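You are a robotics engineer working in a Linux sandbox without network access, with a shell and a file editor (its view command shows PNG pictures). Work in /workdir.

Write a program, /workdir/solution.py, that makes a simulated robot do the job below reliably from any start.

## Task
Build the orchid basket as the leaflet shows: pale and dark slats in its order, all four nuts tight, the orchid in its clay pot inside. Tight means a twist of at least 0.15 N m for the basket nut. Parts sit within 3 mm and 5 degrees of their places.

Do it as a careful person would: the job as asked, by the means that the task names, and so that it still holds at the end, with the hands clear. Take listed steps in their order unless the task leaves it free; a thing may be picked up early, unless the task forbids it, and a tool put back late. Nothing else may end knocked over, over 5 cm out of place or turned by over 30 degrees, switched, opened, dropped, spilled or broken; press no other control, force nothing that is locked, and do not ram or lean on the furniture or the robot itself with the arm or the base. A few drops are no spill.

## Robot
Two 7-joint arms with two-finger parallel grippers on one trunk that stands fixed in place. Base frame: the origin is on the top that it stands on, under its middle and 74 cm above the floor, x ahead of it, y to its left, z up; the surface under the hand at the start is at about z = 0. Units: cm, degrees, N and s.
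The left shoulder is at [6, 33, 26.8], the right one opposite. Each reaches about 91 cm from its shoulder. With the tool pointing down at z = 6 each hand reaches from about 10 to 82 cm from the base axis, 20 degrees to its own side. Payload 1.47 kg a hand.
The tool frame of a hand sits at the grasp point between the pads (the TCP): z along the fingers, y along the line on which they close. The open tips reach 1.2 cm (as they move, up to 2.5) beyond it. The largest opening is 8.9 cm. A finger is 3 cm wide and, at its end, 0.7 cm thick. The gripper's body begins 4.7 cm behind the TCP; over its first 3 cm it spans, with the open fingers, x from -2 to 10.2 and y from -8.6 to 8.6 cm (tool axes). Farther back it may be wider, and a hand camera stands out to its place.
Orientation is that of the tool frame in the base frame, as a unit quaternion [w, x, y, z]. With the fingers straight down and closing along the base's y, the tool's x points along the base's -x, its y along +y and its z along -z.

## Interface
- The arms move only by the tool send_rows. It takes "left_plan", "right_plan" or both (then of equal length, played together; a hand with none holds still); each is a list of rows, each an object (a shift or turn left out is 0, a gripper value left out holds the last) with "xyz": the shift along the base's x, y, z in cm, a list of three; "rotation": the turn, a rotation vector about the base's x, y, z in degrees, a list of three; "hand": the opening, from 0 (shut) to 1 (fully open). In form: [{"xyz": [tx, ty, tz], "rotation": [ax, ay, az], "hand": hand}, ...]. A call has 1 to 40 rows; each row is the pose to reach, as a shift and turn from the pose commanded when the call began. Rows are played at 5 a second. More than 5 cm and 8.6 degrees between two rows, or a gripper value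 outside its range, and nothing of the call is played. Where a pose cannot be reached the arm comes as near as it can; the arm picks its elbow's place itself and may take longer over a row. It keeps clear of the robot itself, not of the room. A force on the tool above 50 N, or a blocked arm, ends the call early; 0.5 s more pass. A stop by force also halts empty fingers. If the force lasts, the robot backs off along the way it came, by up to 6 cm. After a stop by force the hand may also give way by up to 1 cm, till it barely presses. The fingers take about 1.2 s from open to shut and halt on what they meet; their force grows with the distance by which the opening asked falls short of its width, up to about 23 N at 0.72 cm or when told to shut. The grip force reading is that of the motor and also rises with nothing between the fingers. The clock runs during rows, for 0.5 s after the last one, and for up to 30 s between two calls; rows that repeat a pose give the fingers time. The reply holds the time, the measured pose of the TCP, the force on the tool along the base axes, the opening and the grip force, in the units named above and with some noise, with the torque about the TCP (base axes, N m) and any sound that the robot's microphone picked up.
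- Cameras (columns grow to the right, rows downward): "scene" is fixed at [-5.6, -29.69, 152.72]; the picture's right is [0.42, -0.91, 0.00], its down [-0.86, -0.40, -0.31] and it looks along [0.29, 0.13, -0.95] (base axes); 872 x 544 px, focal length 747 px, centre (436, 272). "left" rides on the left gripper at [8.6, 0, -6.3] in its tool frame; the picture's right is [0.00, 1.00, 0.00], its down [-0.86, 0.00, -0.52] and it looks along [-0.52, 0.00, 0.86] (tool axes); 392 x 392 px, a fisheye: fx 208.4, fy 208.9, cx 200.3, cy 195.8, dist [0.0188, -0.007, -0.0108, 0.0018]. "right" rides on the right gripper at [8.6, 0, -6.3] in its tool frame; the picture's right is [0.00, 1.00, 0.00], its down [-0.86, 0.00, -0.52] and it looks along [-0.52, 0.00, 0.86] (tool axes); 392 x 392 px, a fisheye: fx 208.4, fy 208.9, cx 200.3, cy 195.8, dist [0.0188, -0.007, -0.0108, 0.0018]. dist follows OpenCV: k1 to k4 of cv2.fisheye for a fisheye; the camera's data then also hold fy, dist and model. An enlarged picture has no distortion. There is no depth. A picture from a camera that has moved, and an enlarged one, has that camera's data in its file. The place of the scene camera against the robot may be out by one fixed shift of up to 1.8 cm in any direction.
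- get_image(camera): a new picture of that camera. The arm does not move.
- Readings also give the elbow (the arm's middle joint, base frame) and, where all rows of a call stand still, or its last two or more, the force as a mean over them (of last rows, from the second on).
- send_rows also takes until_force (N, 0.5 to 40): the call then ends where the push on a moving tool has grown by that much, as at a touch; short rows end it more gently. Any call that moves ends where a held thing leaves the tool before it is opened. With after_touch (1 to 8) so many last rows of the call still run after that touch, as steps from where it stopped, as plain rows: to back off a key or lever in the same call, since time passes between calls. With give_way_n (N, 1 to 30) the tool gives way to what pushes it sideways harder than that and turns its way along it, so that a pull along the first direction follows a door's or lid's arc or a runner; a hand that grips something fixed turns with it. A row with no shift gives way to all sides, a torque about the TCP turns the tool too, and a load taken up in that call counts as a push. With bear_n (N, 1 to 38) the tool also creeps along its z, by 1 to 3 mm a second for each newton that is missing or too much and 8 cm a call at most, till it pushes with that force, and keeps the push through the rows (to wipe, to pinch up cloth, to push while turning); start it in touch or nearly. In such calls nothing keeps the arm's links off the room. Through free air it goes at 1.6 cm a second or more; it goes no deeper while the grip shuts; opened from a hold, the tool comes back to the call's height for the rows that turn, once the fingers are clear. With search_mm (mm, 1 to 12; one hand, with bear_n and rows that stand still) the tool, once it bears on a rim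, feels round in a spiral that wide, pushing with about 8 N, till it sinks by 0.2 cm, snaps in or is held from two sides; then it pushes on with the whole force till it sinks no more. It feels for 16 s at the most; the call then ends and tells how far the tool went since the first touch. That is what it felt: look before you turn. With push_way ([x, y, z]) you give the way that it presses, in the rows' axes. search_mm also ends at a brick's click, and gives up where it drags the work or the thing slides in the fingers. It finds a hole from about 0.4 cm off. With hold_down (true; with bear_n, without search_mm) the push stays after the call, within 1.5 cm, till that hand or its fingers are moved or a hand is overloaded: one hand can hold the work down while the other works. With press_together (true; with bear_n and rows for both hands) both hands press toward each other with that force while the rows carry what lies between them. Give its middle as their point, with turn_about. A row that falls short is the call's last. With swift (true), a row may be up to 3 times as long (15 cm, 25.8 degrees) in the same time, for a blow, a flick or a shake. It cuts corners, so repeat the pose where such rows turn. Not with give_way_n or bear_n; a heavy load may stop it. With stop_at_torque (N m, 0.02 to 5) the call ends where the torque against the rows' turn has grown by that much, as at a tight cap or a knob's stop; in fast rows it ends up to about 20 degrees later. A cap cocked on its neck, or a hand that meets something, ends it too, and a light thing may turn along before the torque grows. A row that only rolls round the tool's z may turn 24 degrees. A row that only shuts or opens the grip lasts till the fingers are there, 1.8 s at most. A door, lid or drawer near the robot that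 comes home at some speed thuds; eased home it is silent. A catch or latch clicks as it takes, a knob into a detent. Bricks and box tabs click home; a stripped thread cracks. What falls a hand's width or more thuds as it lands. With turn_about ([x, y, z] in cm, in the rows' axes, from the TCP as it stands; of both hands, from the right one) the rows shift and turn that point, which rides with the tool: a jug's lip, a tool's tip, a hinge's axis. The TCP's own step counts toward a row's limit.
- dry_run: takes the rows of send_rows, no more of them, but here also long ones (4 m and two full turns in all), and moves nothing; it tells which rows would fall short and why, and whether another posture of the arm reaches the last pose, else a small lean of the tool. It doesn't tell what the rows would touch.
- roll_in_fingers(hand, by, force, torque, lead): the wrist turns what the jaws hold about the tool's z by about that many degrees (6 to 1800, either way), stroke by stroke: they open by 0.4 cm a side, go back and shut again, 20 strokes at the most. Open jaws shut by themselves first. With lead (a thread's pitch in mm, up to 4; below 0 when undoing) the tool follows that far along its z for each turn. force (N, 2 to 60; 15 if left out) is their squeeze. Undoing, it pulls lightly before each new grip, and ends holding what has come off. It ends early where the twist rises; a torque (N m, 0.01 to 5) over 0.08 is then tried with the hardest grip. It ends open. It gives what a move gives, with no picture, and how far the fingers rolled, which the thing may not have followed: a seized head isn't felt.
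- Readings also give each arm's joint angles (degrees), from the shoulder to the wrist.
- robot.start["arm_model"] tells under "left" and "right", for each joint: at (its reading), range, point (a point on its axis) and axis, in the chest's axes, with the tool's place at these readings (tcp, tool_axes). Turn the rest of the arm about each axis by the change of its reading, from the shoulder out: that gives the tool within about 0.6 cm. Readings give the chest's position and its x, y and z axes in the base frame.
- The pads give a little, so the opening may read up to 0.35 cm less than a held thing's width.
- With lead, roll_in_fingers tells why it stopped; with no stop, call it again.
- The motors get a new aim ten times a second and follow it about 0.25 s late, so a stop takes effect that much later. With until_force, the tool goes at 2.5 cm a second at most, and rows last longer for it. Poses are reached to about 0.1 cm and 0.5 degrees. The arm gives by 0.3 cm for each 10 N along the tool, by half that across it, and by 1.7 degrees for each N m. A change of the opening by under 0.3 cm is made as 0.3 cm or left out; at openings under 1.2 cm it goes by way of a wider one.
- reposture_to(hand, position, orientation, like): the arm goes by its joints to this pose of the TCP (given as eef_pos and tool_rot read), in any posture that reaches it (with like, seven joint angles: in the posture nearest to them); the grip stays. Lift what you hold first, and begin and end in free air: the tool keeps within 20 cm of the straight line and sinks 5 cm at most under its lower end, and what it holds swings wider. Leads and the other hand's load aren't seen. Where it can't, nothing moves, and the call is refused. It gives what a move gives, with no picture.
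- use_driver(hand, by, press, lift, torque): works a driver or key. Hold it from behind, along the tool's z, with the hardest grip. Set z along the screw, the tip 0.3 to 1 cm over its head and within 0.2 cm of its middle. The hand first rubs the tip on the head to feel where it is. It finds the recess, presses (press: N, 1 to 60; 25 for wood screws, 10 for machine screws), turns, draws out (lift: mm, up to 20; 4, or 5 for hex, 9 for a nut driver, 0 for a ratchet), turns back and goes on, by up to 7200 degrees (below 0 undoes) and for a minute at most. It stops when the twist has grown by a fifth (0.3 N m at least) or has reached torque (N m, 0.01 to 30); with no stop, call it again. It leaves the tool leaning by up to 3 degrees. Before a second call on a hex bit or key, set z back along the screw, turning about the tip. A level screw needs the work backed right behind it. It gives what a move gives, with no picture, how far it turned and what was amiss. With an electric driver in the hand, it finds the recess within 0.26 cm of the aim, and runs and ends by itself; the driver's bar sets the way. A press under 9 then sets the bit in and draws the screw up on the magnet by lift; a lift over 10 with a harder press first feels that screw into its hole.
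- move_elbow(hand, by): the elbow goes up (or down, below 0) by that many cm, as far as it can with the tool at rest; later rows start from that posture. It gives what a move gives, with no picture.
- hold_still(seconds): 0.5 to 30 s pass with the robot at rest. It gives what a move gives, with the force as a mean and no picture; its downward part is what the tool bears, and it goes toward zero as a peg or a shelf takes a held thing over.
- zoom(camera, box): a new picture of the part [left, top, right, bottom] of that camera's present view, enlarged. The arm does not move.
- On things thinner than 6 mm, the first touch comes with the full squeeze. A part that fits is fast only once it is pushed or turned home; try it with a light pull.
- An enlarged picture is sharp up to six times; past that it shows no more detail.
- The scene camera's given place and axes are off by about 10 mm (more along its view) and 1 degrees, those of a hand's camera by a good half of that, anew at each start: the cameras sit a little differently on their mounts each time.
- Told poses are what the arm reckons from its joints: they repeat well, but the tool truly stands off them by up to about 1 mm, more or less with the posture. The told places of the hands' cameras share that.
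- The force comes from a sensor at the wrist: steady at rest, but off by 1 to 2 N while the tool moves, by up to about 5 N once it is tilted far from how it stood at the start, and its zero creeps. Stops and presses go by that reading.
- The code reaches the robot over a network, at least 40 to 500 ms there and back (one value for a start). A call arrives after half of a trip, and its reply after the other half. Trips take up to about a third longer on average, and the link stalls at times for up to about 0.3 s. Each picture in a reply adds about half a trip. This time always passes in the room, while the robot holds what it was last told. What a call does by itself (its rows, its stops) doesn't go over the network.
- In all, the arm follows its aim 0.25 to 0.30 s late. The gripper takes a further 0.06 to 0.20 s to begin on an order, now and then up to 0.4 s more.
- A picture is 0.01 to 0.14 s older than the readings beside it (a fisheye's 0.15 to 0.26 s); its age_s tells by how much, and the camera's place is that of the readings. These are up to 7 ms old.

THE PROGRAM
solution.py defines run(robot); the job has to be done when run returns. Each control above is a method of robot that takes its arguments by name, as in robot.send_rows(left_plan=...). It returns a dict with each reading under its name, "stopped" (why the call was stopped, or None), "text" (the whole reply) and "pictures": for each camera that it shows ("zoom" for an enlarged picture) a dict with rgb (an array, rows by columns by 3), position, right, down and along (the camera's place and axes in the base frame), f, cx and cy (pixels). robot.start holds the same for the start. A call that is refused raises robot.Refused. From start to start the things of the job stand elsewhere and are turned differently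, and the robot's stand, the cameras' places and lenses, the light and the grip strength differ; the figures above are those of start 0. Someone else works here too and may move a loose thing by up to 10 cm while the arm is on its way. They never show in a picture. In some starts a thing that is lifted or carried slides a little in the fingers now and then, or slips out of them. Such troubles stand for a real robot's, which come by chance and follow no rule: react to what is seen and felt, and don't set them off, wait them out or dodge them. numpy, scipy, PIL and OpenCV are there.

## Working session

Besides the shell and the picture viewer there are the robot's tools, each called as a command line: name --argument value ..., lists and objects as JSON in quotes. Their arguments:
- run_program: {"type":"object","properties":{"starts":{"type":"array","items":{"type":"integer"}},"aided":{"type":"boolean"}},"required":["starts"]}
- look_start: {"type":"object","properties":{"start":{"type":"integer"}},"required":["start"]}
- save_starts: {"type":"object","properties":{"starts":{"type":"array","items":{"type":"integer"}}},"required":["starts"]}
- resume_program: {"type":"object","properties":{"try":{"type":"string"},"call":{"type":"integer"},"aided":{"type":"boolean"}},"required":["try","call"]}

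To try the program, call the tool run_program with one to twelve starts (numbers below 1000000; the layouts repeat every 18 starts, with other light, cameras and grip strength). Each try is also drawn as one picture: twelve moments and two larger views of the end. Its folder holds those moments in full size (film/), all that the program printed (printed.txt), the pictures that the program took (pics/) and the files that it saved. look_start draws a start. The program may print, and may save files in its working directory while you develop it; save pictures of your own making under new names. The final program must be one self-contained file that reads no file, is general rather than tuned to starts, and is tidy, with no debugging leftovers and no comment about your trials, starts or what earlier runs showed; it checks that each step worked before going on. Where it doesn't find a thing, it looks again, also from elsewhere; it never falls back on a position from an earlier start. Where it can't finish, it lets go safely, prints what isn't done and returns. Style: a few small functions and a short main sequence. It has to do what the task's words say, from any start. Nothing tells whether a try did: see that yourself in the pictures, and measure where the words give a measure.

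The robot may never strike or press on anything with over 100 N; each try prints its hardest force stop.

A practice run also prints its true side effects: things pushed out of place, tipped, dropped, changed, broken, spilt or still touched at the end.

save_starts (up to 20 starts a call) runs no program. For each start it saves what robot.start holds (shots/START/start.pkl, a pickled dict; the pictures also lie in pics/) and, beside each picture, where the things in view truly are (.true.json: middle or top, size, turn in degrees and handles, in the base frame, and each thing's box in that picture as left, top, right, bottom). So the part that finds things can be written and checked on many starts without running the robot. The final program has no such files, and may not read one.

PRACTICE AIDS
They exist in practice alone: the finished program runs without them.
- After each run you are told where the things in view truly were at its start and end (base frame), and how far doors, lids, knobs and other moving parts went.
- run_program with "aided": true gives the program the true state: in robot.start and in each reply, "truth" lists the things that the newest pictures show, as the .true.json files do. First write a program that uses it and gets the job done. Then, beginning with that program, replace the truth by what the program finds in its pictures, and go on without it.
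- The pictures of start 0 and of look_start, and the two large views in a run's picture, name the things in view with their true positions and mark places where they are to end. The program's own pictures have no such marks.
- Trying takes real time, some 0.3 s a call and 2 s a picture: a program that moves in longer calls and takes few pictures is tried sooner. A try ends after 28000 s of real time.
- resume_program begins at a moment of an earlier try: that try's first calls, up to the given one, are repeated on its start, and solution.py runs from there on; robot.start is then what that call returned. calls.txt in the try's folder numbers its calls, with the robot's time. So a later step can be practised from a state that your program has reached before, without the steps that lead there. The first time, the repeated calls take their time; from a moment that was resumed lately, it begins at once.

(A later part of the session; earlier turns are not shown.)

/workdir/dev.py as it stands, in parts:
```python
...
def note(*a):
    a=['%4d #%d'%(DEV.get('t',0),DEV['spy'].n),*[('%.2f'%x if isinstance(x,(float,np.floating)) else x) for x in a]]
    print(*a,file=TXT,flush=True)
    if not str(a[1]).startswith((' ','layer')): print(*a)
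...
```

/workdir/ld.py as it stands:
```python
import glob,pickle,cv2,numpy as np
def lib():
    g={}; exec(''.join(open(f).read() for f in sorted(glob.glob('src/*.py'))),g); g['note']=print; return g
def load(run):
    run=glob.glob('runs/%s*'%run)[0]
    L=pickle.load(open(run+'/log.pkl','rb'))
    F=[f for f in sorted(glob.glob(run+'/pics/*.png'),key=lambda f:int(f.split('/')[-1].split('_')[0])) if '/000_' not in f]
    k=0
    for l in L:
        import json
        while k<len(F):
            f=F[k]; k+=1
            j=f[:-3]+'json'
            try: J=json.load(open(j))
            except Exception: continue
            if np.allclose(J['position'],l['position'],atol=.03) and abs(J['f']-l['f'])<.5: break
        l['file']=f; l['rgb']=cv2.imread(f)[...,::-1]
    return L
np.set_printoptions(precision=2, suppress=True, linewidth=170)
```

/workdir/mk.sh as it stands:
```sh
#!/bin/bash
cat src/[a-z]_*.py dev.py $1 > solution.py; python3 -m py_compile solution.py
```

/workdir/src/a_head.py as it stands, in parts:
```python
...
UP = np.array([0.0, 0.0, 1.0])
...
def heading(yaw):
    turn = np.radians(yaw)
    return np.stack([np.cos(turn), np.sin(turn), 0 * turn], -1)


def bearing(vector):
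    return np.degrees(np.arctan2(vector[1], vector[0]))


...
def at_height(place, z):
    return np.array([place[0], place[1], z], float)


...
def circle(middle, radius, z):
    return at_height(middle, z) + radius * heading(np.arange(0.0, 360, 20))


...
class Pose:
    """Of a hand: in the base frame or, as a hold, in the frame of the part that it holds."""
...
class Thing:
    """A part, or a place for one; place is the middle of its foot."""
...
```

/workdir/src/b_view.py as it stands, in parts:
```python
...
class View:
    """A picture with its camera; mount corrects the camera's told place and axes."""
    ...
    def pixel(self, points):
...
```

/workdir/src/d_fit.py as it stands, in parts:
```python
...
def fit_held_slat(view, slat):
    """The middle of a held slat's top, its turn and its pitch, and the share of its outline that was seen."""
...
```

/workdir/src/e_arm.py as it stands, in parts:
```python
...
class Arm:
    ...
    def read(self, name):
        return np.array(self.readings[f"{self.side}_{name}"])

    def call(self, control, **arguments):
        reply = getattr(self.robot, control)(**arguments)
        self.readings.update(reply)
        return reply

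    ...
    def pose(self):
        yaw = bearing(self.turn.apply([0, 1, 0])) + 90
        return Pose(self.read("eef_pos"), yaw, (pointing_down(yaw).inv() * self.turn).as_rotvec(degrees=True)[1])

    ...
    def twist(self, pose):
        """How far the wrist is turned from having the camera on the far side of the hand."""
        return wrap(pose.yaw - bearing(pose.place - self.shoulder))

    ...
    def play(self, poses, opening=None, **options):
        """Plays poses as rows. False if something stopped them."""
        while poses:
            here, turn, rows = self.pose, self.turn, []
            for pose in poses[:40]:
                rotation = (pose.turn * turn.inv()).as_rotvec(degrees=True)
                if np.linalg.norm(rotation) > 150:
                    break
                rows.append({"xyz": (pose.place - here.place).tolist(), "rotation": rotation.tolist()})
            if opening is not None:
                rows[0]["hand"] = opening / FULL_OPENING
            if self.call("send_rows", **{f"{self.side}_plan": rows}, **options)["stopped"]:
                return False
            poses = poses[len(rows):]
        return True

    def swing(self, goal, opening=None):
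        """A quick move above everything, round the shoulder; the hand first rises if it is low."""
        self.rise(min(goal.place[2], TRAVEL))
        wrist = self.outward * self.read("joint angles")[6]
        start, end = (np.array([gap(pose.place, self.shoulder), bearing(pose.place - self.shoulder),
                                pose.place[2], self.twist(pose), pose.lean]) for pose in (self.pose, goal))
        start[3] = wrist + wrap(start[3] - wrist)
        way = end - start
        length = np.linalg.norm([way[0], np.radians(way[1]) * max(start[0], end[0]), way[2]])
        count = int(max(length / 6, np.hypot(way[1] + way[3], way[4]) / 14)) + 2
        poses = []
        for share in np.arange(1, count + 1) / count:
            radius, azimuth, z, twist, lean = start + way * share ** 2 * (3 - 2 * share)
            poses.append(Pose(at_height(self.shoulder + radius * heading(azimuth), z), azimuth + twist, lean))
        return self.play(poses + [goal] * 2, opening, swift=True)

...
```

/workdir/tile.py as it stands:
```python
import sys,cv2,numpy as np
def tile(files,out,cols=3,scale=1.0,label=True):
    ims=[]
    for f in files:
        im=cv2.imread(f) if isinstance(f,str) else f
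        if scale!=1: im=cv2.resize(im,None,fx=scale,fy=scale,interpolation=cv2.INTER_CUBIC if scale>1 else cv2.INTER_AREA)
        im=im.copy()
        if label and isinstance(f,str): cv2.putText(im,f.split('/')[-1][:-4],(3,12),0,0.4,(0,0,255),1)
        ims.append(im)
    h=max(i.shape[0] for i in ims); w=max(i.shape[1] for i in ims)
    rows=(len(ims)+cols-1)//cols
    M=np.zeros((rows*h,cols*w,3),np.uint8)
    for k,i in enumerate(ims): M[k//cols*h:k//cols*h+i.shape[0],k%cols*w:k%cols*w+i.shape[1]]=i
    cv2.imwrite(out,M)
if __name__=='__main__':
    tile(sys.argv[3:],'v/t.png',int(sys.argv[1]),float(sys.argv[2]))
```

```bash
cd /workdir && cat >> ld.py <<'E'
def at(L,*ns): return [min(L,key=lambda l:abs(l['n']-n)) for n in ns]
def draw(v,P=None,s=2,crop=None,g=1.0):
    im=cv2.resize((255*(v.rgb[...,::-1]/255)**g).astype(np.uint8),None,fx=s,fy=s,interpolation=cv2.INTER_CUBIC)
    if P is not None:
        for q in v.pixel(P).reshape(-1,2): cv2.circle(im,tuple(np.round((q+.5)*s-.5).astype(int).tolist()),1,(0,0,255),-1)
    if crop: im=im[int(crop[1]*s):int(crop[3]*s),int(crop[0]*s):int(crop[2]*s)]
    return im
E
python3 -c "
from ld import *
from tile import tile
F=[l['file'] for r,ns in (('014_start5',(425,437,458)),('014_start7',(151,163)),('014_start4',(141,157,248,302)),('014_start0',(211,144,368))) for l in at(load(r),*ns)]
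tile(F,'v/t.png',4,1)"
```

```text
(no output)
```

View /workdir/v/t.png

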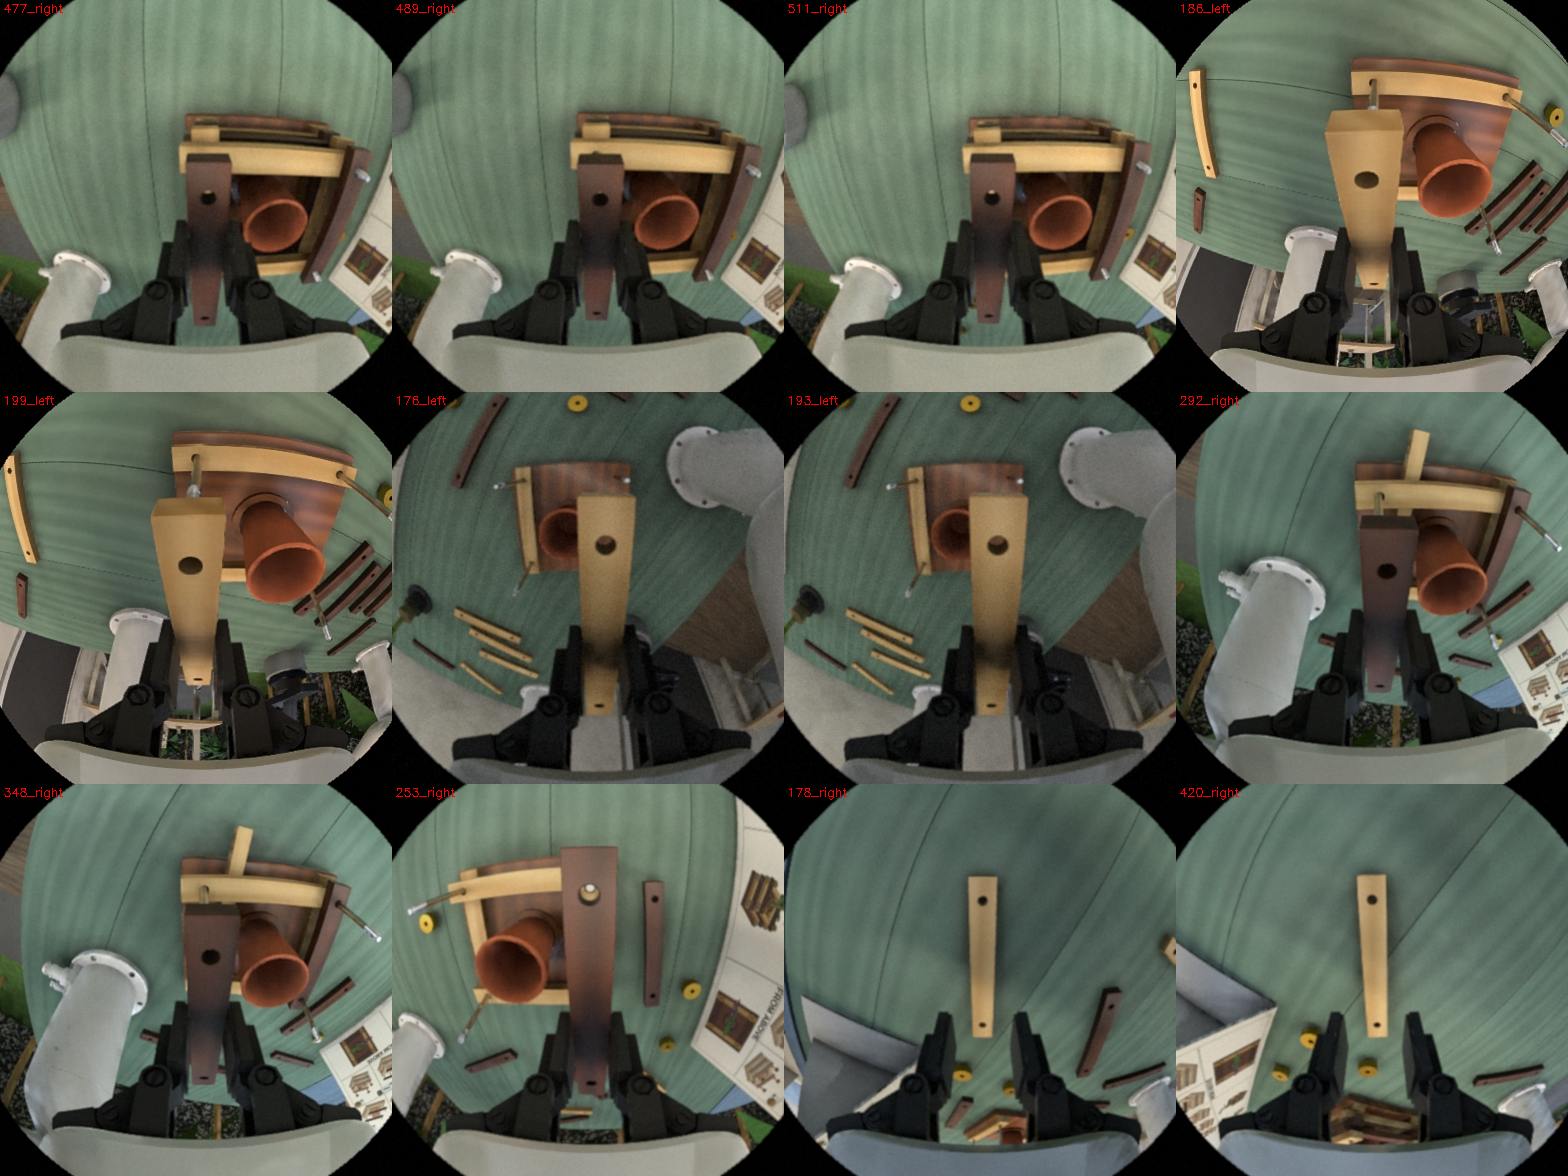

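```bash
cd /workdir && cat > t8.py <<'E'
from ld import *
globals().update(lib())
from tile import tile
ims=[]
def outl(val):
    sp=heading(np.arange(0.,360,30)); al=np.linspace(-7.8,7.8,27)[:,None]*[1,0,0]; ac=np.linspace(-1,1,7)[:,None]*[0,1,0]
    P=np.r_[[6,0,0]+.39*sp,[-6,0,0]+.39*sp,al+[0,1,0],al-[0,1,0],ac+[7.8,0,0],ac-[7.8,0,0]]
    return val[:3]+Rotation.from_euler('ZY',val[3:],degrees=True).apply(P)
for r,n,off,lean in (('014_start5',425,2.8,0),('014_start7',151,0,-12),('014_start7',206,0,-12),('014_start4',248,1.5,-12),('014_start0',211,-1.5,0),('014_start0',292,-1.5,0)):
    l=at(load(r),n)[0]; v=View(l,l['mount']); R=Rotation.from_quat(np.roll(l['quat'],-1)); y=bearing(R.apply([0,1,0]))+90; p=np.array(l['pos'])
    t=np.sin(np.radians(lean)); c=p-(off-2*t)*heading(y)-(1.5+1.2*abs(t))*UP
    T=max([t for t in l['truth'] if 'slat' in t['name']],key=lambda t:t['centre'][2]); B=[t for t in l['truth'] if 'floor' in t['name']][0]
    val,sh=fit_held_slat(v,Thing('s',c,y))
    print(r,n,'nominal',c,'%.1f'%y,'fit',val,sh,'true',np.array(T['centre'])+[0,0,.6],T['yaw'],T.get('tilt'),B['centre'],B['yaw'])
    ims+=[draw(v,outl(np.r_[c,y,0]),2.6,(150,50,260,350),.7),draw(v,outl(val),2.6,(150,50,260,350),.7)]
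tile(ims,'v/t.png',6,1)
E
python3 t8.py
```

```text
014_start5 425 nominal [ 29.94 -13.06  14.32] 90.1 fit [ 29.88 -12.88  14.16  90.13   0.29] 0.675 true [ 29.9 -12.9  14.3] 90.0 0 [36.0, -13.0, 5.7] -90.0
014_start7 151 nominal [29.71 29.12 14.37] 16.7 fit [30.32 29.14 14.92 18.28 -2.77] 0.45 true [29.7 29.1 14.4] 17.0 8 [31.5, 23.4, 5.7] 106.0
014_start7 206 nominal [29.1  28.89 14.12] 16.1 fit [29.04 28.81 14.2  16.41 -0.35] 0.975 true [29.1 28.9 14.2] 16.0 1 [31.5, 23.4, 5.7] 106.0
014_start4 248 nominal [ 13.72 -18.44  14.33] 118.4 fit [ 13.78 -18.44  14.27 117.71   0.69] 0.9 true [ 13.7 -18.4  14.3] 118.0 0 [18.8, -15.7, 5.7] 119.0
014_start0 211 nominal [ 42.07 -13.01  14.32] 90.2 fit [ 42.02 -12.92  14.3   90.51   1.32] 0.925 true [ 42.  -13.   14.3] 90.0 0 [36.0, -13.0, 5.7] -90.0
014_start0 292 nominal [ 35.99 -19.05  14.31] 0.2 fit [ 35.94 -19.09  14.27   0.06  -0.09] 0.9 true [36.1 -7.   6.5] 0.0 0 [36.0, -13.0, 5.7] -90.0
```

View /workdir/v/t.png

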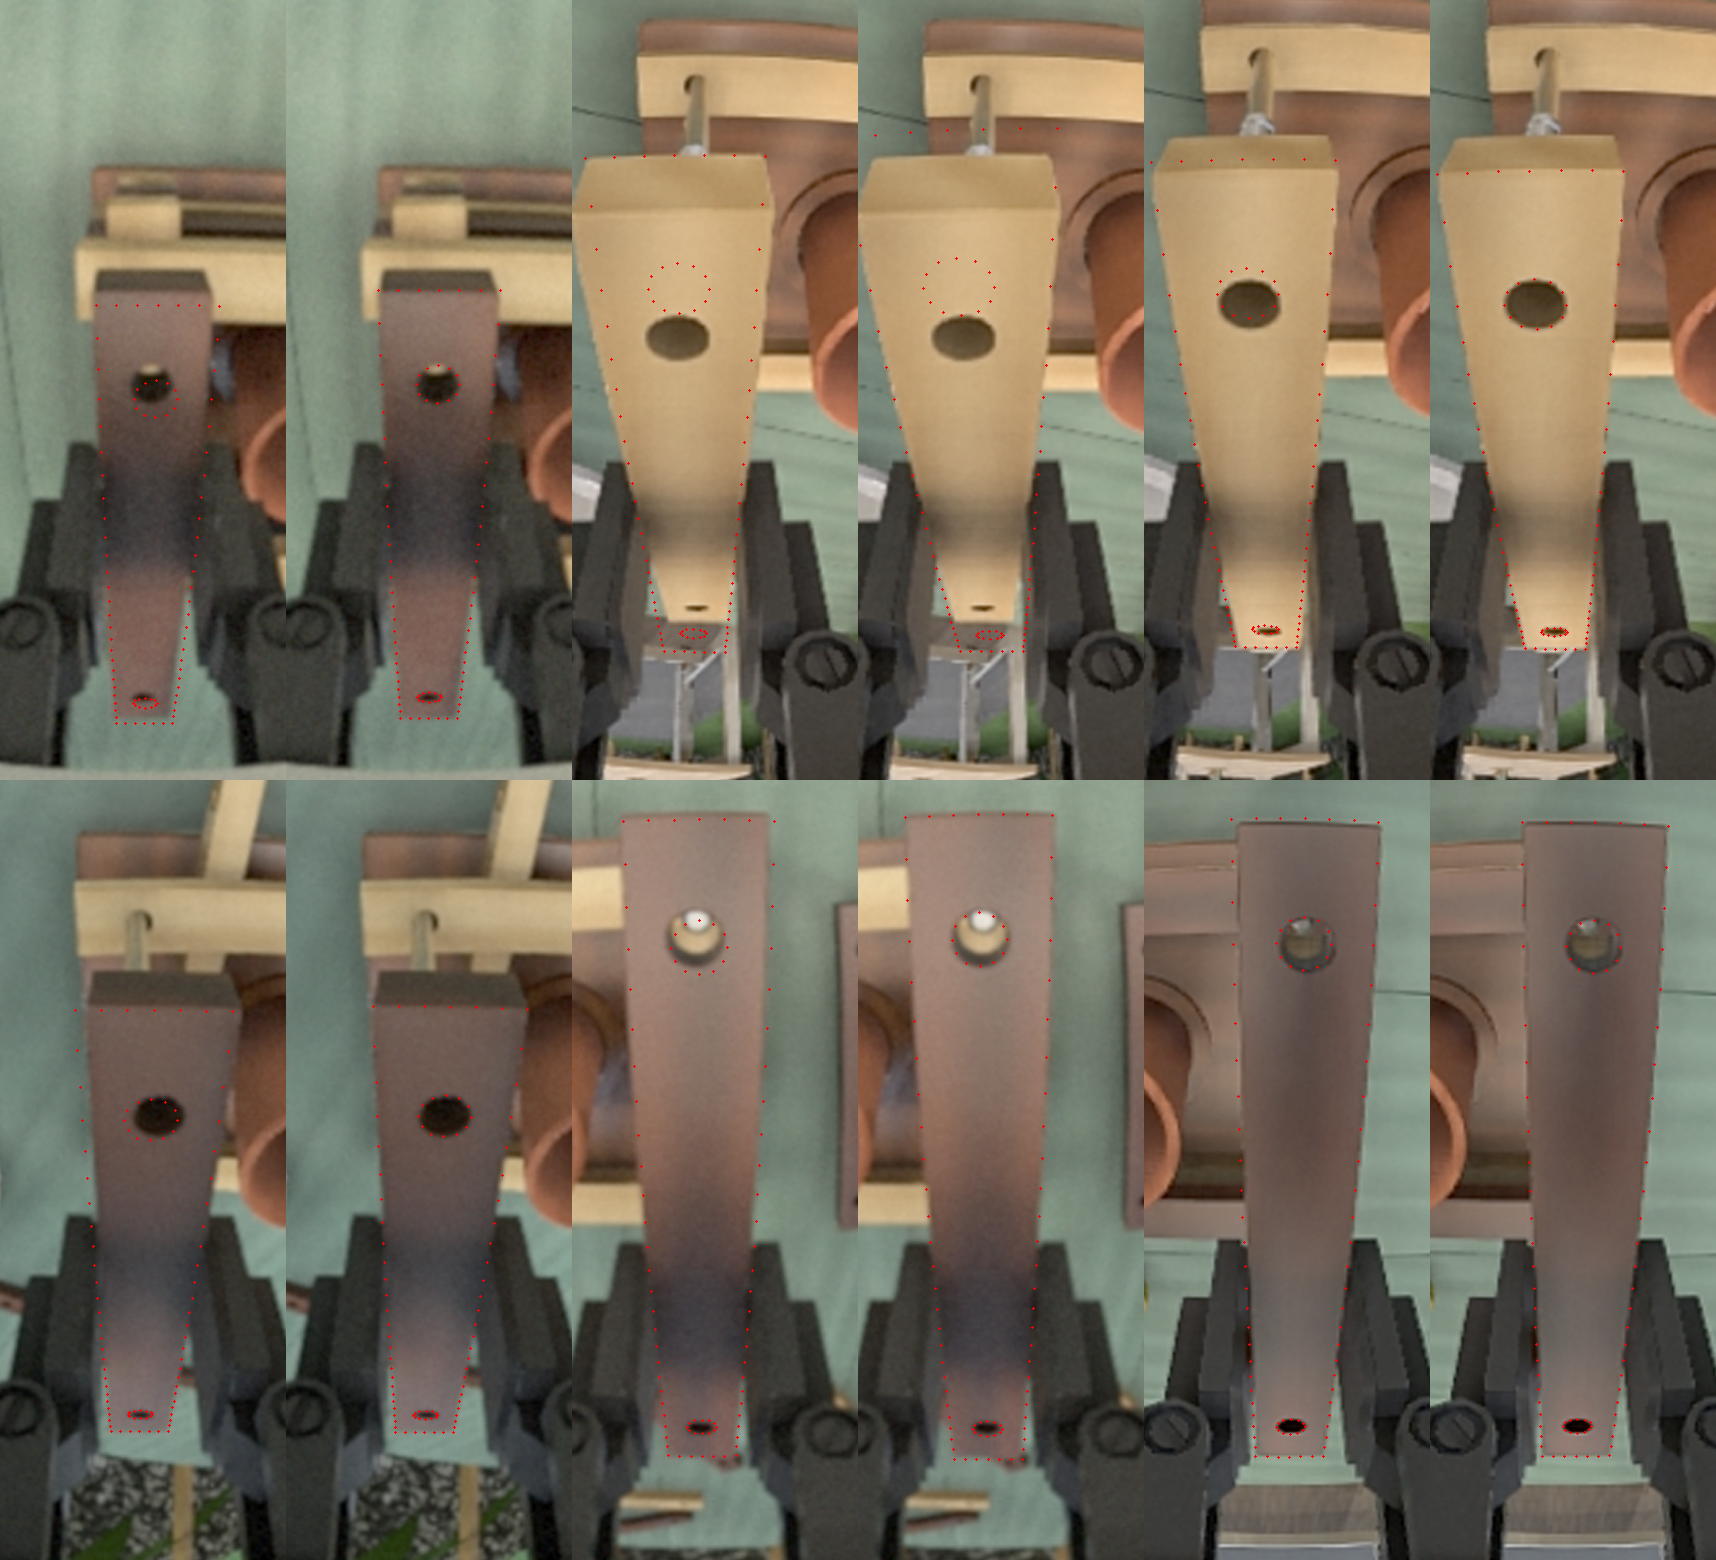

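```bash
cd /workdir && cat > t9.py <<'E'
from ld import *
globals().update(lib())
def fk(M,q,chest):
    P=np.array(M['point'],float); A=np.array(M['axis'],float); tcp=np.array(M['tcp'],float); out=[]
    for j in range(7):
        R=Rotation.from_rotvec(A[j]*(q[j]-M['at'][j]),degrees=True)
        P[j+1:]=P[j]+R.apply(P[j+1:]-P[j]) if j<6 else P[j+1:]; A[j+1:]=R.apply(A[j+1:]) if j<6 else A[j+1:]; tcp=P[j]+R.apply(tcp-P[j])
    return P+chest,A,tcp+chest
if __name__=='__main__':
  for s,ns in((4,range(28,44)),(0,list(range(398,412))+[272,279,282])):
    S=pickle.load(open(f'shots/{s}/start.pkl','rb')); M=S['arm_model']['left']
    if s==4: print(M)
    E={e[0]:e for e in pickle.load(open(f'runs/014_start{s}/el.pkl','rb'))}
    for n in ns:
        e=E[n]; P,A,t=fk(M,e[7:],np.array(S['chest position'])); print(s,n,'tcp',np.array(e[4:7]).round(0),'q',np.array(e[7:]).round(0),'elb',P[3].round(0),'J6',P[5].round(0),A[5].round(1))
E
python3 t9.py
```

```text
{'at': [61.19, -24.0, -22.83, 121.48, -9.21, 80.98, -138.42], 'range': [[-175.0, 175.0], [-116.0, 118.0], [-175.0, 175.0], [-3.0, 181.0], [-175.0, 175.0], [-95.0, 178.0], [-175.0, 175.0]], 'point': [[6.0, 33.0, 0.0], [6.0, 33.0, 0.0], [0.26, 43.44, 26.77], [4.17, 40.55, 28.74], [31.19, 18.22, 30.9], [31.19, 18.22, 30.9], [36.87, 13.18, 21.2]], 'axis': [[0.0, 0.0, -1.0], [0.8762, 0.482, 0.0], [0.196, -0.3563, -0.9136], [0.6367, 0.7548, -0.1578], [-0.7384, 0.6557, 0.1574], [0.664, 0.7477, 0.0002], [0.0003, -0.0005, 1.0]], 'slides': [False, False, False, False, False, False, False], 'tcp': [36.86, 13.18, 6.22], 'tool_axes': [[-1.0, 0.0005, 0.0003], [0.0005, 1.0, 0.0005], [-0.0003, 0.0005, -1.0]]}
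4 28 tcp [31. 33. 34.] q [ 13. -45.  -7. 135.  -5.  90.   7.] elb [-11.  37.  51.] J6 [23. 34. 59.] [0.1 1.  0. ]
4 29 tcp [31. 33. 34.] q [ 13. -45.  -7. 135.  -5.  90.   7.] elb [-11.  37.  51.] J6 [23. 34. 59.] [0.1 1.  0. ]
4 30 tcp [31. 25. 31.] q [ 22. -44.  -3. 140.  -3.  84. -17.] elb [-9. 40. 52.] J6 [24. 28. 56.] [0.3 0.9 0. ]
4 31 tcp [30. 23. 29.] q [ 23. -45.   0. 144.  -0.  81. -27.] elb [-10.  40.  51.] J6 [23. 26. 53.] [0.4 0.9 0. ]
4 32 tcp [30. 23. 29.] q [ 23. -45.   0. 144.  -0.  81. -27.] elb [-10.  40.  51.] J6 [23. 26. 53.] [0.4 0.9 0. ]
4 33 tcp [24. 12. 25.] q [ 22. -44.  21. 147.  15.  75.  14.] elb [-10.  38.  51.] J6 [18. 16. 50.] [0.6 0.8 0. ]
4 34 tcp [24. 12. 26.] q [ 22. -44.  21. 146.  15.  76.  15.] elb [-10.  38.  51.] J6 [18. 16. 51.] [0.6 0.8 0. ]
4 35 tcp [24. 12. 26.] q [ 22. -44.  21. 146.  15.  76.  15.] elb [-10.  38.  51.] J6 [18. 16. 51.] [0.6 0.8 0. ]
4 36 tcp [24. 12. 16.] q [ 23. -38.  26. 159.  19.  58.  15.] elb [-8. 37. 53.] J6 [18. 16. 41.] [ 0.6  0.8 -0. ]
4 37 tcp [24. 12. 16.] q [ 23. -38.  26. 159.  19.  58.  15.] elb [-8. 37. 53.] J6 [18. 16. 41.] [ 0.6  0.8 -0. ]
4 38 tcp [24. 12.  9.] q [ 23. -27.  30. 165.  21.  40.  15.] elb [-4. 34. 55.] J6 [18. 16. 34.] [ 0.6  0.8 -0. ]
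4 39 tcp [24. 12.  9.] q [ 23. -27.  30. 165.  21.  40.  15.] elb [-4. 34. 55.] J6 [18. 16. 34.] [ 0.6  0.8 -0. ]
4 40 tcp [24. 12. 25.] q [ 23. -44.  21. 147.  15.  75.  15.] elb [-10.  38.  51.] J6 [18. 16. 50.] [0.6 0.8 0. ]
4 41 tcp [24. 12. 25.] q [ -0. -53.  37. 146.  29.  82.  90.] elb [-15.  30.  48.] J6 [17. 15. 50.] [ 0.3  0.9 -0. ]
4 42 tcp [24. 12. 17.] q [  1. -50.  45. 156.  36.  68.  90.] elb [-14.  30.  48.] J6 [17. 15. 42.] [ 0.3  0.9 -0. ]
4 43 tcp [24. 12. 17.] q [  1. -50.  45. 156.  36.  68.  90.] elb [-14.  30.  48.] J6 [17. 15. 42.] [ 0.3  0.9 -0. ]
0 398 tcp [31. 33. 34.] q [-17. -46.  11. 136.   8.  90. -10.] elb [-11.  27.  51.] J6 [23. 31. 59.] [-0.2  1.   0. ]
0 399 tcp [24. 26. 25.] q [-38. -84.  47. 149.  27. 101.  76.] elb [-15.  12.  33.] J6 [18. 15. 47.] [-0.3  0.9  0.4]
0 400 tcp [24. 26. 25.] q [-38. -84.  47. 149.  27. 101.  76.] elb [-15.  12.  33.] J6 [18. 15. 47.] [-0.3  0.9  0.4]
0 401 tcp [24. 40. 25.] q [  4. -76. -27. 160. -15.  86. -53.] elb [-21.  37.  38.] J6 [12. 44. 48.] [-0.1  1.  -0.2]
0 402 tcp [23. 40. 25.] q [  2. -74. -27. 159. -14.  86. -60.] elb [-21.  36.  39.] J6 [12. 44. 48.] [-0.1  1.  -0.2]
0 403 tcp [24. 23. 25.] q [-35. -81.  50. 145.  29. 102.  82.] elb [-15.  13.  35.] J6 [18. 12. 48.] [-0.2  0.9  0.4]
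0 404 tcp [24. 23. 25.] q [-35. -81.  50. 145.  29. 102.  82.] elb [-15.  13.  35.] J6 [18. 12. 48.] [-0.2  0.9  0.4]
0 405 tcp [24. 39. 25.] q [  4. -75. -26. 160. -14.  85. -53.] elb [-21.  37.  39.] J6 [13. 43. 48.] [-0.1  1.  -0.2]
0 406 tcp [24. 40. 25.] q [  3. -74. -26. 159. -14.  86. -60.] elb [-21.  37.  40.] J6 [13. 44. 48.] [-0.1  1.  -0.2]
0 407 tcp [24. 40. 25.] q [  3. -74. -26. 159. -14.  86. -60.] elb [-21.  37.  40.] J6 [13. 44. 48.] [-0.1  1.  -0.2]
0 408 tcp [23. 41. 25.] q [  5. -74. -29. 158. -16.  87. -67.] elb [-20.  38.  40.] J6 [13. 44. 48.] [-0.1  1.  -0.2]
0 409 tcp [23. 41. 25.] q [  5. -73. -29. 158. -16.  88. -67.] elb [-20.  38.  40.] J6 [13. 44. 48.] [-0.1  1.  -0.2]
0 410 tcp [23. 41. 25.] q [  5. -73. -29. 158. -16.  88. -67.] elb [-20.  38.  40.] J6 [13. 44. 48.] [-0.1  1.  -0.2]
0 411 tcp [23. 41. 25.] q [  5. -73. -28. 158. -17.  88. -68.] elb [-20.  38.  40.] J6 [13. 44. 48.] [-0.1  1.  -0.2]
0 272 tcp [31. 33. 34.] q [-24. -47.  15. 135.  11.  91. -14.] elb [-10.  24.  50.] J6 [24. 31. 59.] [-0.2  1.   0. ]
0 279 tcp [46. 36.  9.] q [-26.   0.  22. 141.  -0.  38. -10.] elb [11. 33. 56.] J6 [39. 35. 34.] [-0.1  1.  -0. ]
0 282 tcp [46. 36. 25.] q [-29. -15.  23. 128.   6.  66. -15.] elb [ 5. 30. 56.] J6 [39. 35. 50.] [-0.2  1.   0. ]
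```

View /workdir/runs/014_start0/film.png

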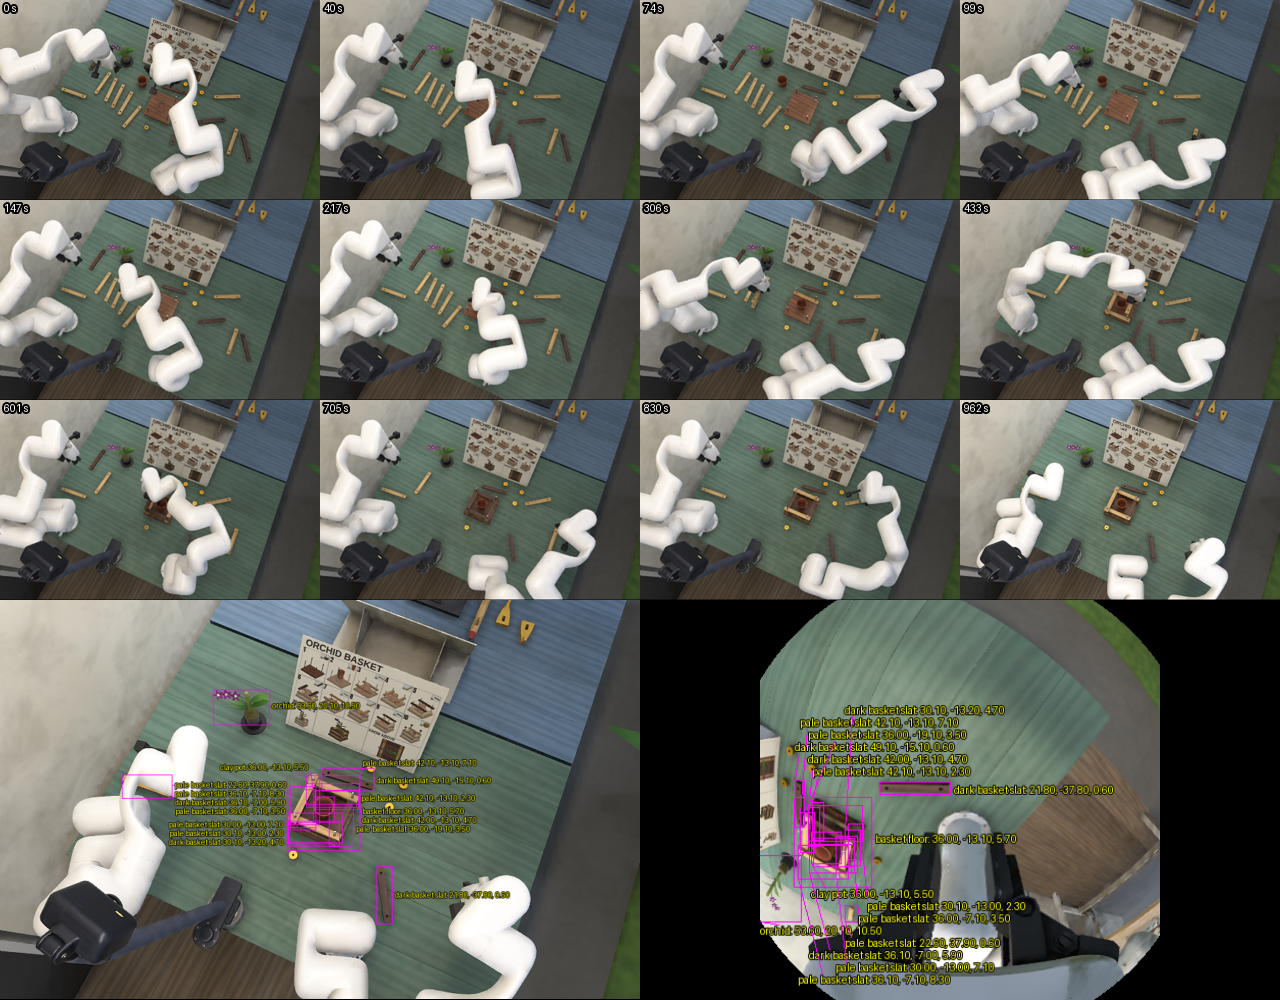

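```bash
cd /workdir
cat > exp7.py <<'E'
def links(arm,angles):
    M=arm.robot.start['arm_model'][arm.side]; chest=np.array(arm.robot.start['chest position'])
    turns=Rotation.from_rotvec(np.array(M['axis'])*(np.array(angles)-M['at'])[:,None],degrees=True).as_matrix()
    turn,shift,points,axes=np.eye(3),chest,[],[]
    for point,axis,own in zip(np.array(M['point']),np.array(M['axis']),turns):
        points.append(turn@point+shift); axes.append(turn@axis); turn=turn@own; shift=points[-1]-turn@point
    return points,axes,turn@M['tcp']+shift,turn@np.array(M['tool_axes']).T
def posture(arm,pose,limit,sw=0):
    az=bearing(pose.place-arm.shoulder); goal=pose.turn.as_matrix()
    plain=np.array([-az,-15,0,130,0,70,arm.outward*arm.twist(pose)],float)
    def res(q):
        P,A,t,R=links(arm,q)
        out=max(arm.outward*P[3][1],arm.outward*(P[3]+8*A[3])[1])+5
        return np.r_[t-pose.place,30*(R-goal).ravel(),(q[2]-sw)*.003,.1*max(out-limit,0)]
    f=least_squares(res,plain); return f.x,f.cost
def rep(arm,pose,like):
    t=DEV['t']
    try: r=arm.call('reposture_to',hand=arm.side,position=pose.place.tolist(),orientation=np.roll(pose.turn.as_quat(),1).tolist(),like=np.array(like).tolist())
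    except Exception as e: note('refused',pose.place,str(e)[:200]); return False
    note('rep',arm.side,pose.place,'%.1fs'%(DEV['t']-t),'like',np.round(like),'got',arm.read('joint angles').round(0),'el',arm.read('elbow'),'err',arm.pose.place-pose.place,r['stopped']); return True
def dry(arm,poses):
    h=arm.pose; rows=[{'xyz':(p.place-h.place).tolist(),'rotation':(p.turn*arm.turn.inv()).as_rotvec(degrees=True).tolist()} for p in poses]
    return arm.robot.dry_run(**{arm.side+'_plan':rows})['text']
def main(robot):
    rd=dict(robot.start); L,R=Arm(robot,'left',rd),Arm(robot,'right',rd); DEV['t']=0
    print(robot.start['arm_model']['right']['axis'],robot.start['arm_model']['right']['at'])
    for p in (Pose(np.array([31.,33,34]),0),Pose(np.array([24.,12,25]),-110),Pose(np.array([40.,-10,25]),80),Pose(np.array([31.,33,34]),0)):
        if p.place[1]==12: R.swing(Pose(np.array([19.,-54,34]),-58))
        q,c=posture(L,p,48); rep(L,p,q)
    for az,tw in((-40,0),(-40,90),(-40,-90)):
        R.swing(Pose(at_height(R.shoulder+26*heading(az),25),az+tw))
        for z in(25,14,8.7,2.7):
            note(az,tw,z,dry(R,[Pose(at_height(R.shoulder+r*heading(az),z),az+tw) for r in np.arange(26,9,-1.)])[:330])
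    for park in(Pose(np.array([19.,-54,34]),-58),Pose(np.array([8.,-70,34]),-87)):
        R.swing(park); L.swing(Pose(np.array([20.,-8,25]),-70))
        for y in(-190,-160,-120,-70,-20,20,60):
            note('left',y,dry(L,[Pose(np.array([20.,-8,25]),(y-70)/2),Pose(np.array([20.,-8,25]),y),Pose(np.array([18.,-18,25]),y)]+[Pose(np.array([16.7,-23.9,z]),y) for z in(25,20,16,13)])[:300])
E
./mk.sh exp7.py
```

```text
(no output)
```

run_program --starts '[4]' --aided true

```text
start 4: the program ran to its end; ended at 51 s after 40 calls; force stops 0; side effects: none; picture: runs/015_start4/film.png
truly, at the start (base frame, cm): basket floor middle [19.0, -15.7, 5.7], turned 119.0 degrees; clay pot middle [43.8, 3.1, 3.8], turned 56.0 degrees; orchid middle [44.9, 16.7, 10.5], turned -109.0 degrees; pale basket slat middle [29.8, 0.2, 0.6], turned 7.0 degrees; pale basket slat middle [28.9, 7.1, 0.6], turned 2.0 degrees; pale basket slat middle [25.8, 11.9, 0.6], turned 1.0 degrees; pale basket slat middle [21.7, 16.2, 0.6], turned -5.0 degrees; dark basket slat middle [37.5, -20.8, 0.6], turned -95.0 degrees; dark basket slat middle [28.4, -35.8, 0.6], turned -3.0 degrees; dark basket slat middle [49.0, -35.7, 0.6], turned 178.0 degrees; dark basket slat middle [22.1, -41.4, 0.6], turned -1.0 degrees; pale basket slat middle [18.3, 22.3, 0.6], turned -2.0 degrees; pale basket slat middle [24.2, 35.6, 0.6], turned 150.0 degrees; pale basket slat middle [33.5, -51.8, 0.6], turned 3.0 degrees; pale basket slat middle [22.1, -60.8, 0.6], turned 168.0 degrees; dark basket slat middle [30.0, -46.0, 0.6], turned -6.0 degrees
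truly, at the end (base frame, cm): basket floor middle [19.0, -15.7, 5.7], turned 119.0 degrees; clay pot middle [43.8, 3.1, 3.8], turned 56.0 degrees; orchid middle [44.9, 16.7, 10.5], turned -109.0 degrees; pale basket slat middle [29.8, 0.2, 0.6], turned 7.0 degrees; pale basket slat middle [28.9, 7.1, 0.6], turned 2.0 degrees; pale basket slat middle [25.8, 11.9, 0.6], turned 1.0 degrees; pale basket slat middle [21.7, 16.2, 0.6], turned -5.0 degrees; dark basket slat middle [37.5, -20.8, 0.6], turned -95.0 degrees; dark basket slat middle [28.4, -35.8, 0.6], turned -3.0 degrees; dark basket slat middle [49.0, -35.7, 0.6], turned 178.0 degrees; dark basket slat middle [22.1, -41.4, 0.6], turned -1.0 degrees; pale basket slat middle [18.3, 22.3, 0.6], turned -2.0 degrees; pale basket slat middle [24.2, 35.6, 0.6], turned 150.0 degrees; pale basket slat middle [33.5, -51.8, 0.6], turned 3.0 degrees; pale basket slat middle [22.1, -60.8, 0.6], turned 168.0 degrees; dark basket slat middle [30.0, -46.0, 0.6], turned -6.0 degrees
 and 0.0 degrees; no clear posture reaches the last pose from here; it does with the tool turned by [-14.0, 5.0, 0.0] degrees about the base axes)
  40 #30 left 20 left hand would fall short: row 5, 6, 7 (row 5: the arm would meet the other arm; short by 3.4 cm and 0.0 degrees; no clear posture reaches the last pose from here; it does with the tool turned by [-5.0, 14.0, 0.0] degrees about the base axes)
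  40 #31 left 60 left hand would fall short: row 4, 5, 6, 7 (row 4: the arm would meet the other arm; short by 2.1 cm and 0.0 degrees; no clear posture reaches the last pose from here; it does with the tool turned by [7.0, 13.0, 0.0] degrees about the base axes)
  48 #34 left -190 left hand would fall short: row 4, 5, 6, 7 (row 4: the arm would meet the other arm; short by 5.0 cm and 0.0 degrees; no clear posture reaches the last pose from here; it does with the tool turned by [-30.0, 5.0, 0.0] degrees about the base axes)
  48 #35 left -160 left hand would fall short: row 3, 4, 5, 6, 7 (row 3: the arm would meet the other arm; short by 3.5 cm and 0.0 degrees; no clear posture reaches the last pose from here)
  48 #36 left -120 left hand would fall short: row 3, 4, 5, 6, 7 (row 3: the arm would meet the other arm; short by 2.4 cm and 0.0 degrees; no clear posture reaches the last pose from here; it does with the tool turned by [-4.0, 14.0, 0.0] degrees about the base axes)
  48 #37 left -70 left hand would fall short: row 3, 4, 5, 6, 7 (row 3: the arm would meet the other arm; short by 2.0 cm and 0.0 degrees; no clear posture reaches the last pose from here; it does with the tool turned by [13.0, 27.0, 0.0] degrees about the base axes)
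  48 #38 left -20 left hand would fall short: row 4, 5, 6, 7 (row 4: the arm would meet the other arm; short by 4.9 cm and 0.0 degrees; no clear posture reaches the last pose from here; it does with the tool turned by [-6.0, 14.0, 0.0] degrees about the base axes)
  48 #39 left 20 left hand would fall short: row 4, 5, 6, 7 (row 4: the arm would meet the other arm; short by 2.4 cm and 0.0 degrees; no clear posture reaches the last pose from here; it does with the tool turned by [-27.0, 13.0, 0.0] degrees about the base axes)
  48 #40 left 60 left hand would fall short: row 4, 5, 6, 7 (row 4: the arm would meet the other arm; short by 2.3 cm and 0.0 degrees; no clear posture reaches the last pose from here; it does with the tool turned by [-4.0, 14.0, 0.0] degrees about the base axes)
max elbow y 41.2 side None cpu 0.97933182
```

```bash
cd /workdir && cat runs/015_start4/printed.txt | cut -c1-400 | head -22
```

```text
[[0.0, 0.0, 1.0], [-0.9444, 0.3288, 0.0], [-0.2504, -0.7193, 0.648], [-0.5784, 0.6479, 0.4957], [0.7523, 0.6585, 0.017], [-0.6586, 0.7525, -0.0017], [0.0012, -0.0013, -1.0]] [70.8, -49.61, -40.6, 130.62, -29.82, 90.97, -138.79]
   2 #1 STOP 1 reposture_to stopped (left hand): the arm was blocked (forearm on something outside); the commanded pose is now the measured one
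   2 #1 rep left [31. 33. 34.] 2.1s like [  0. -45.   0. 135.  -0.  89.   0.] got [ 43. -30. -16. 126.  -6.  84. -96.] el [-0.61 41.2  54.59] err [  5.43 -12.7   -0.26] stopped (left hand): the arm was blocked (forearm on something outside); the commanded pose is now the measured one
   9 #4 rep left [24. 12. 25.] 1.8s like [ 20. -44.  23. 147.  16.  75. -77.] got [ 22. -44.  22. 147.  15.  75. -76.] el [-10.31  37.39  51.29] err [-0.04  0.    0.01] None
  15 #5 rep left [ 40. -10.  25.] 5.2s like [ 52.  14.  -0.  95.  -0.  70. 132.] got [ 50.  14.   2.  95.  -0.  70. 132.] el [13.8  23.5  53.89] err [-0.01  0.03  0.  ] None
  18 #6 rep left [31. 33. 34.] 3.8s like [  0. -45.   0. 135.  -0.  89.   0.] got [  0. -45.   0. 136.  -0.  89.   0.] el [-11.11  33.01  51.21] err [-0.08  0.   -0.01] None
  21 #8 -40 0 25 every row is in reach
  21 #9 -40 0 14 right hand would fall short: row 15, 16, 17 (row 15: the arm would meet the robot's body; short by 1.0 cm and 0.0 degrees; no clear posture reaches the last pose from here; it does with the tool turned by [10.0, 11.0, 0.0] degrees about the base axes)
  21 #10 -40 0 8.70 right hand would fall short: row 13, 14, 15, 16, 17 (row 13: joint 2, 4 at its end (1 is at the shoulder); short by 1.0 cm and 0.0 degrees; no clear posture reaches the last pose from here; it does with the tool turned by [10.0, 11.0, 0.0] degrees about the base axes)
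  21 #11 -40 0 2.70 right hand would fall short: row 10, 11, 12, 13, 14, 15, 16, 17 (row 10: joint 4 at its end (1 is at the shoulder); short by 1.0 cm and 0.0 degrees; no clear posture reaches the last pose from here; it does with the tool turned by [-3.0, 30.0, 0.0] degrees about the base axes)
  25 #13 -40 90 25 right hand would fall short: row 13, 14, 15, 16, 17 (row 13: the arm would meet the robot's body; short by 0.6 cm and 0.0 degrees; no clear posture reaches the last pose from here)
  25 #14 -40 90 14 right hand would fall short: row 12, 13, 14, 15, 16, 17 (row 12: the arm would meet the robot's body; short by 0.4 cm and 0.0 degrees; no clear posture reaches the last pose from here)
  25 #15 -40 90 8.70 right hand would fall short: row 12, 13, 14, 15, 16, 17 (row 12: the arm would meet the robot's body; short by 0.9 cm and 0.0 degrees; no clear posture reaches the last pose from here)
  25 #16 -40 90 2.70 right hand would fall short: row 9, 10, 11, 12, 13, 14, 15, 16, 17 (row 9: the arm would meet the robot's body; short by 0.9 cm and 0.0 degrees; no clear posture reaches the last pose from here)
  32 #19 -40 -90 25 right hand would fall short: row 14, 15, 16, 17 (row 14: the arm would meet the robot's body; short by 1.0 cm and 0.0 degrees; no clear posture reaches the last pose from here)
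  32 #20 -40 -90 14 right hand would fall short: row 12, 13, 14, 15, 16, 17 (row 12: the arm would meet the robot's body; short by 0.5 cm and 0.0 degrees; no clear posture reaches the last pose from here)
  32 #21 -40 -90 8.70 right hand would fall short: row 12, 13, 14, 15, 16, 17 (row 12: the arm would meet the robot's body; short by 1.0 cm and 0.0 degrees; no clear posture reaches the last pose from here)
  32 #22 -40 -90 2.70 right hand would fall short: row 10, 11, 12, 13, 14, 15, 16, 17 (row 10: joint 4 at its end (1 is at the shoulder); short by 1.0 cm and 0.0 degrees; no clear posture reaches the last pose from here)
  40 #25 left -190 left hand would fall short: row 4, 5, 6, 7 (row 4: the arm would meet the other arm; short by 4.4 cm and 0.0 degrees; no clear posture reaches the last pose from here; it does with the tool turned by [-15.0, 3.0, 0.0] degrees about the base axes)
  40 #26 left -160 left hand would fall short: row 3, 4, 5, 6, 7 (row 3: the arm would meet the other arm; short by 1.7 cm and 0.0 degrees; no clear posture reaches the last pose from here)
  40 #27 left -120 left hand would fall short: row 4, 5, 6, 7 (row 4: the arm would meet the other arm; short by 2.1 cm and 0.0 degrees; no clear posture reaches the last pose from here; it does with the tool turned by [-4.0, 14.0, 0.0] degrees about the base axes)
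  40 #28 left -70 left hand would fall short: row 4, 5, 6, 7 (row 4: the arm would meet the other arm; short by 6.3 cm and 0.0 degrees; no clear posture reaches the last pose from here; it does with the tool turned by [6.0, 14.0, 0.0] degrees about the base axes)
```

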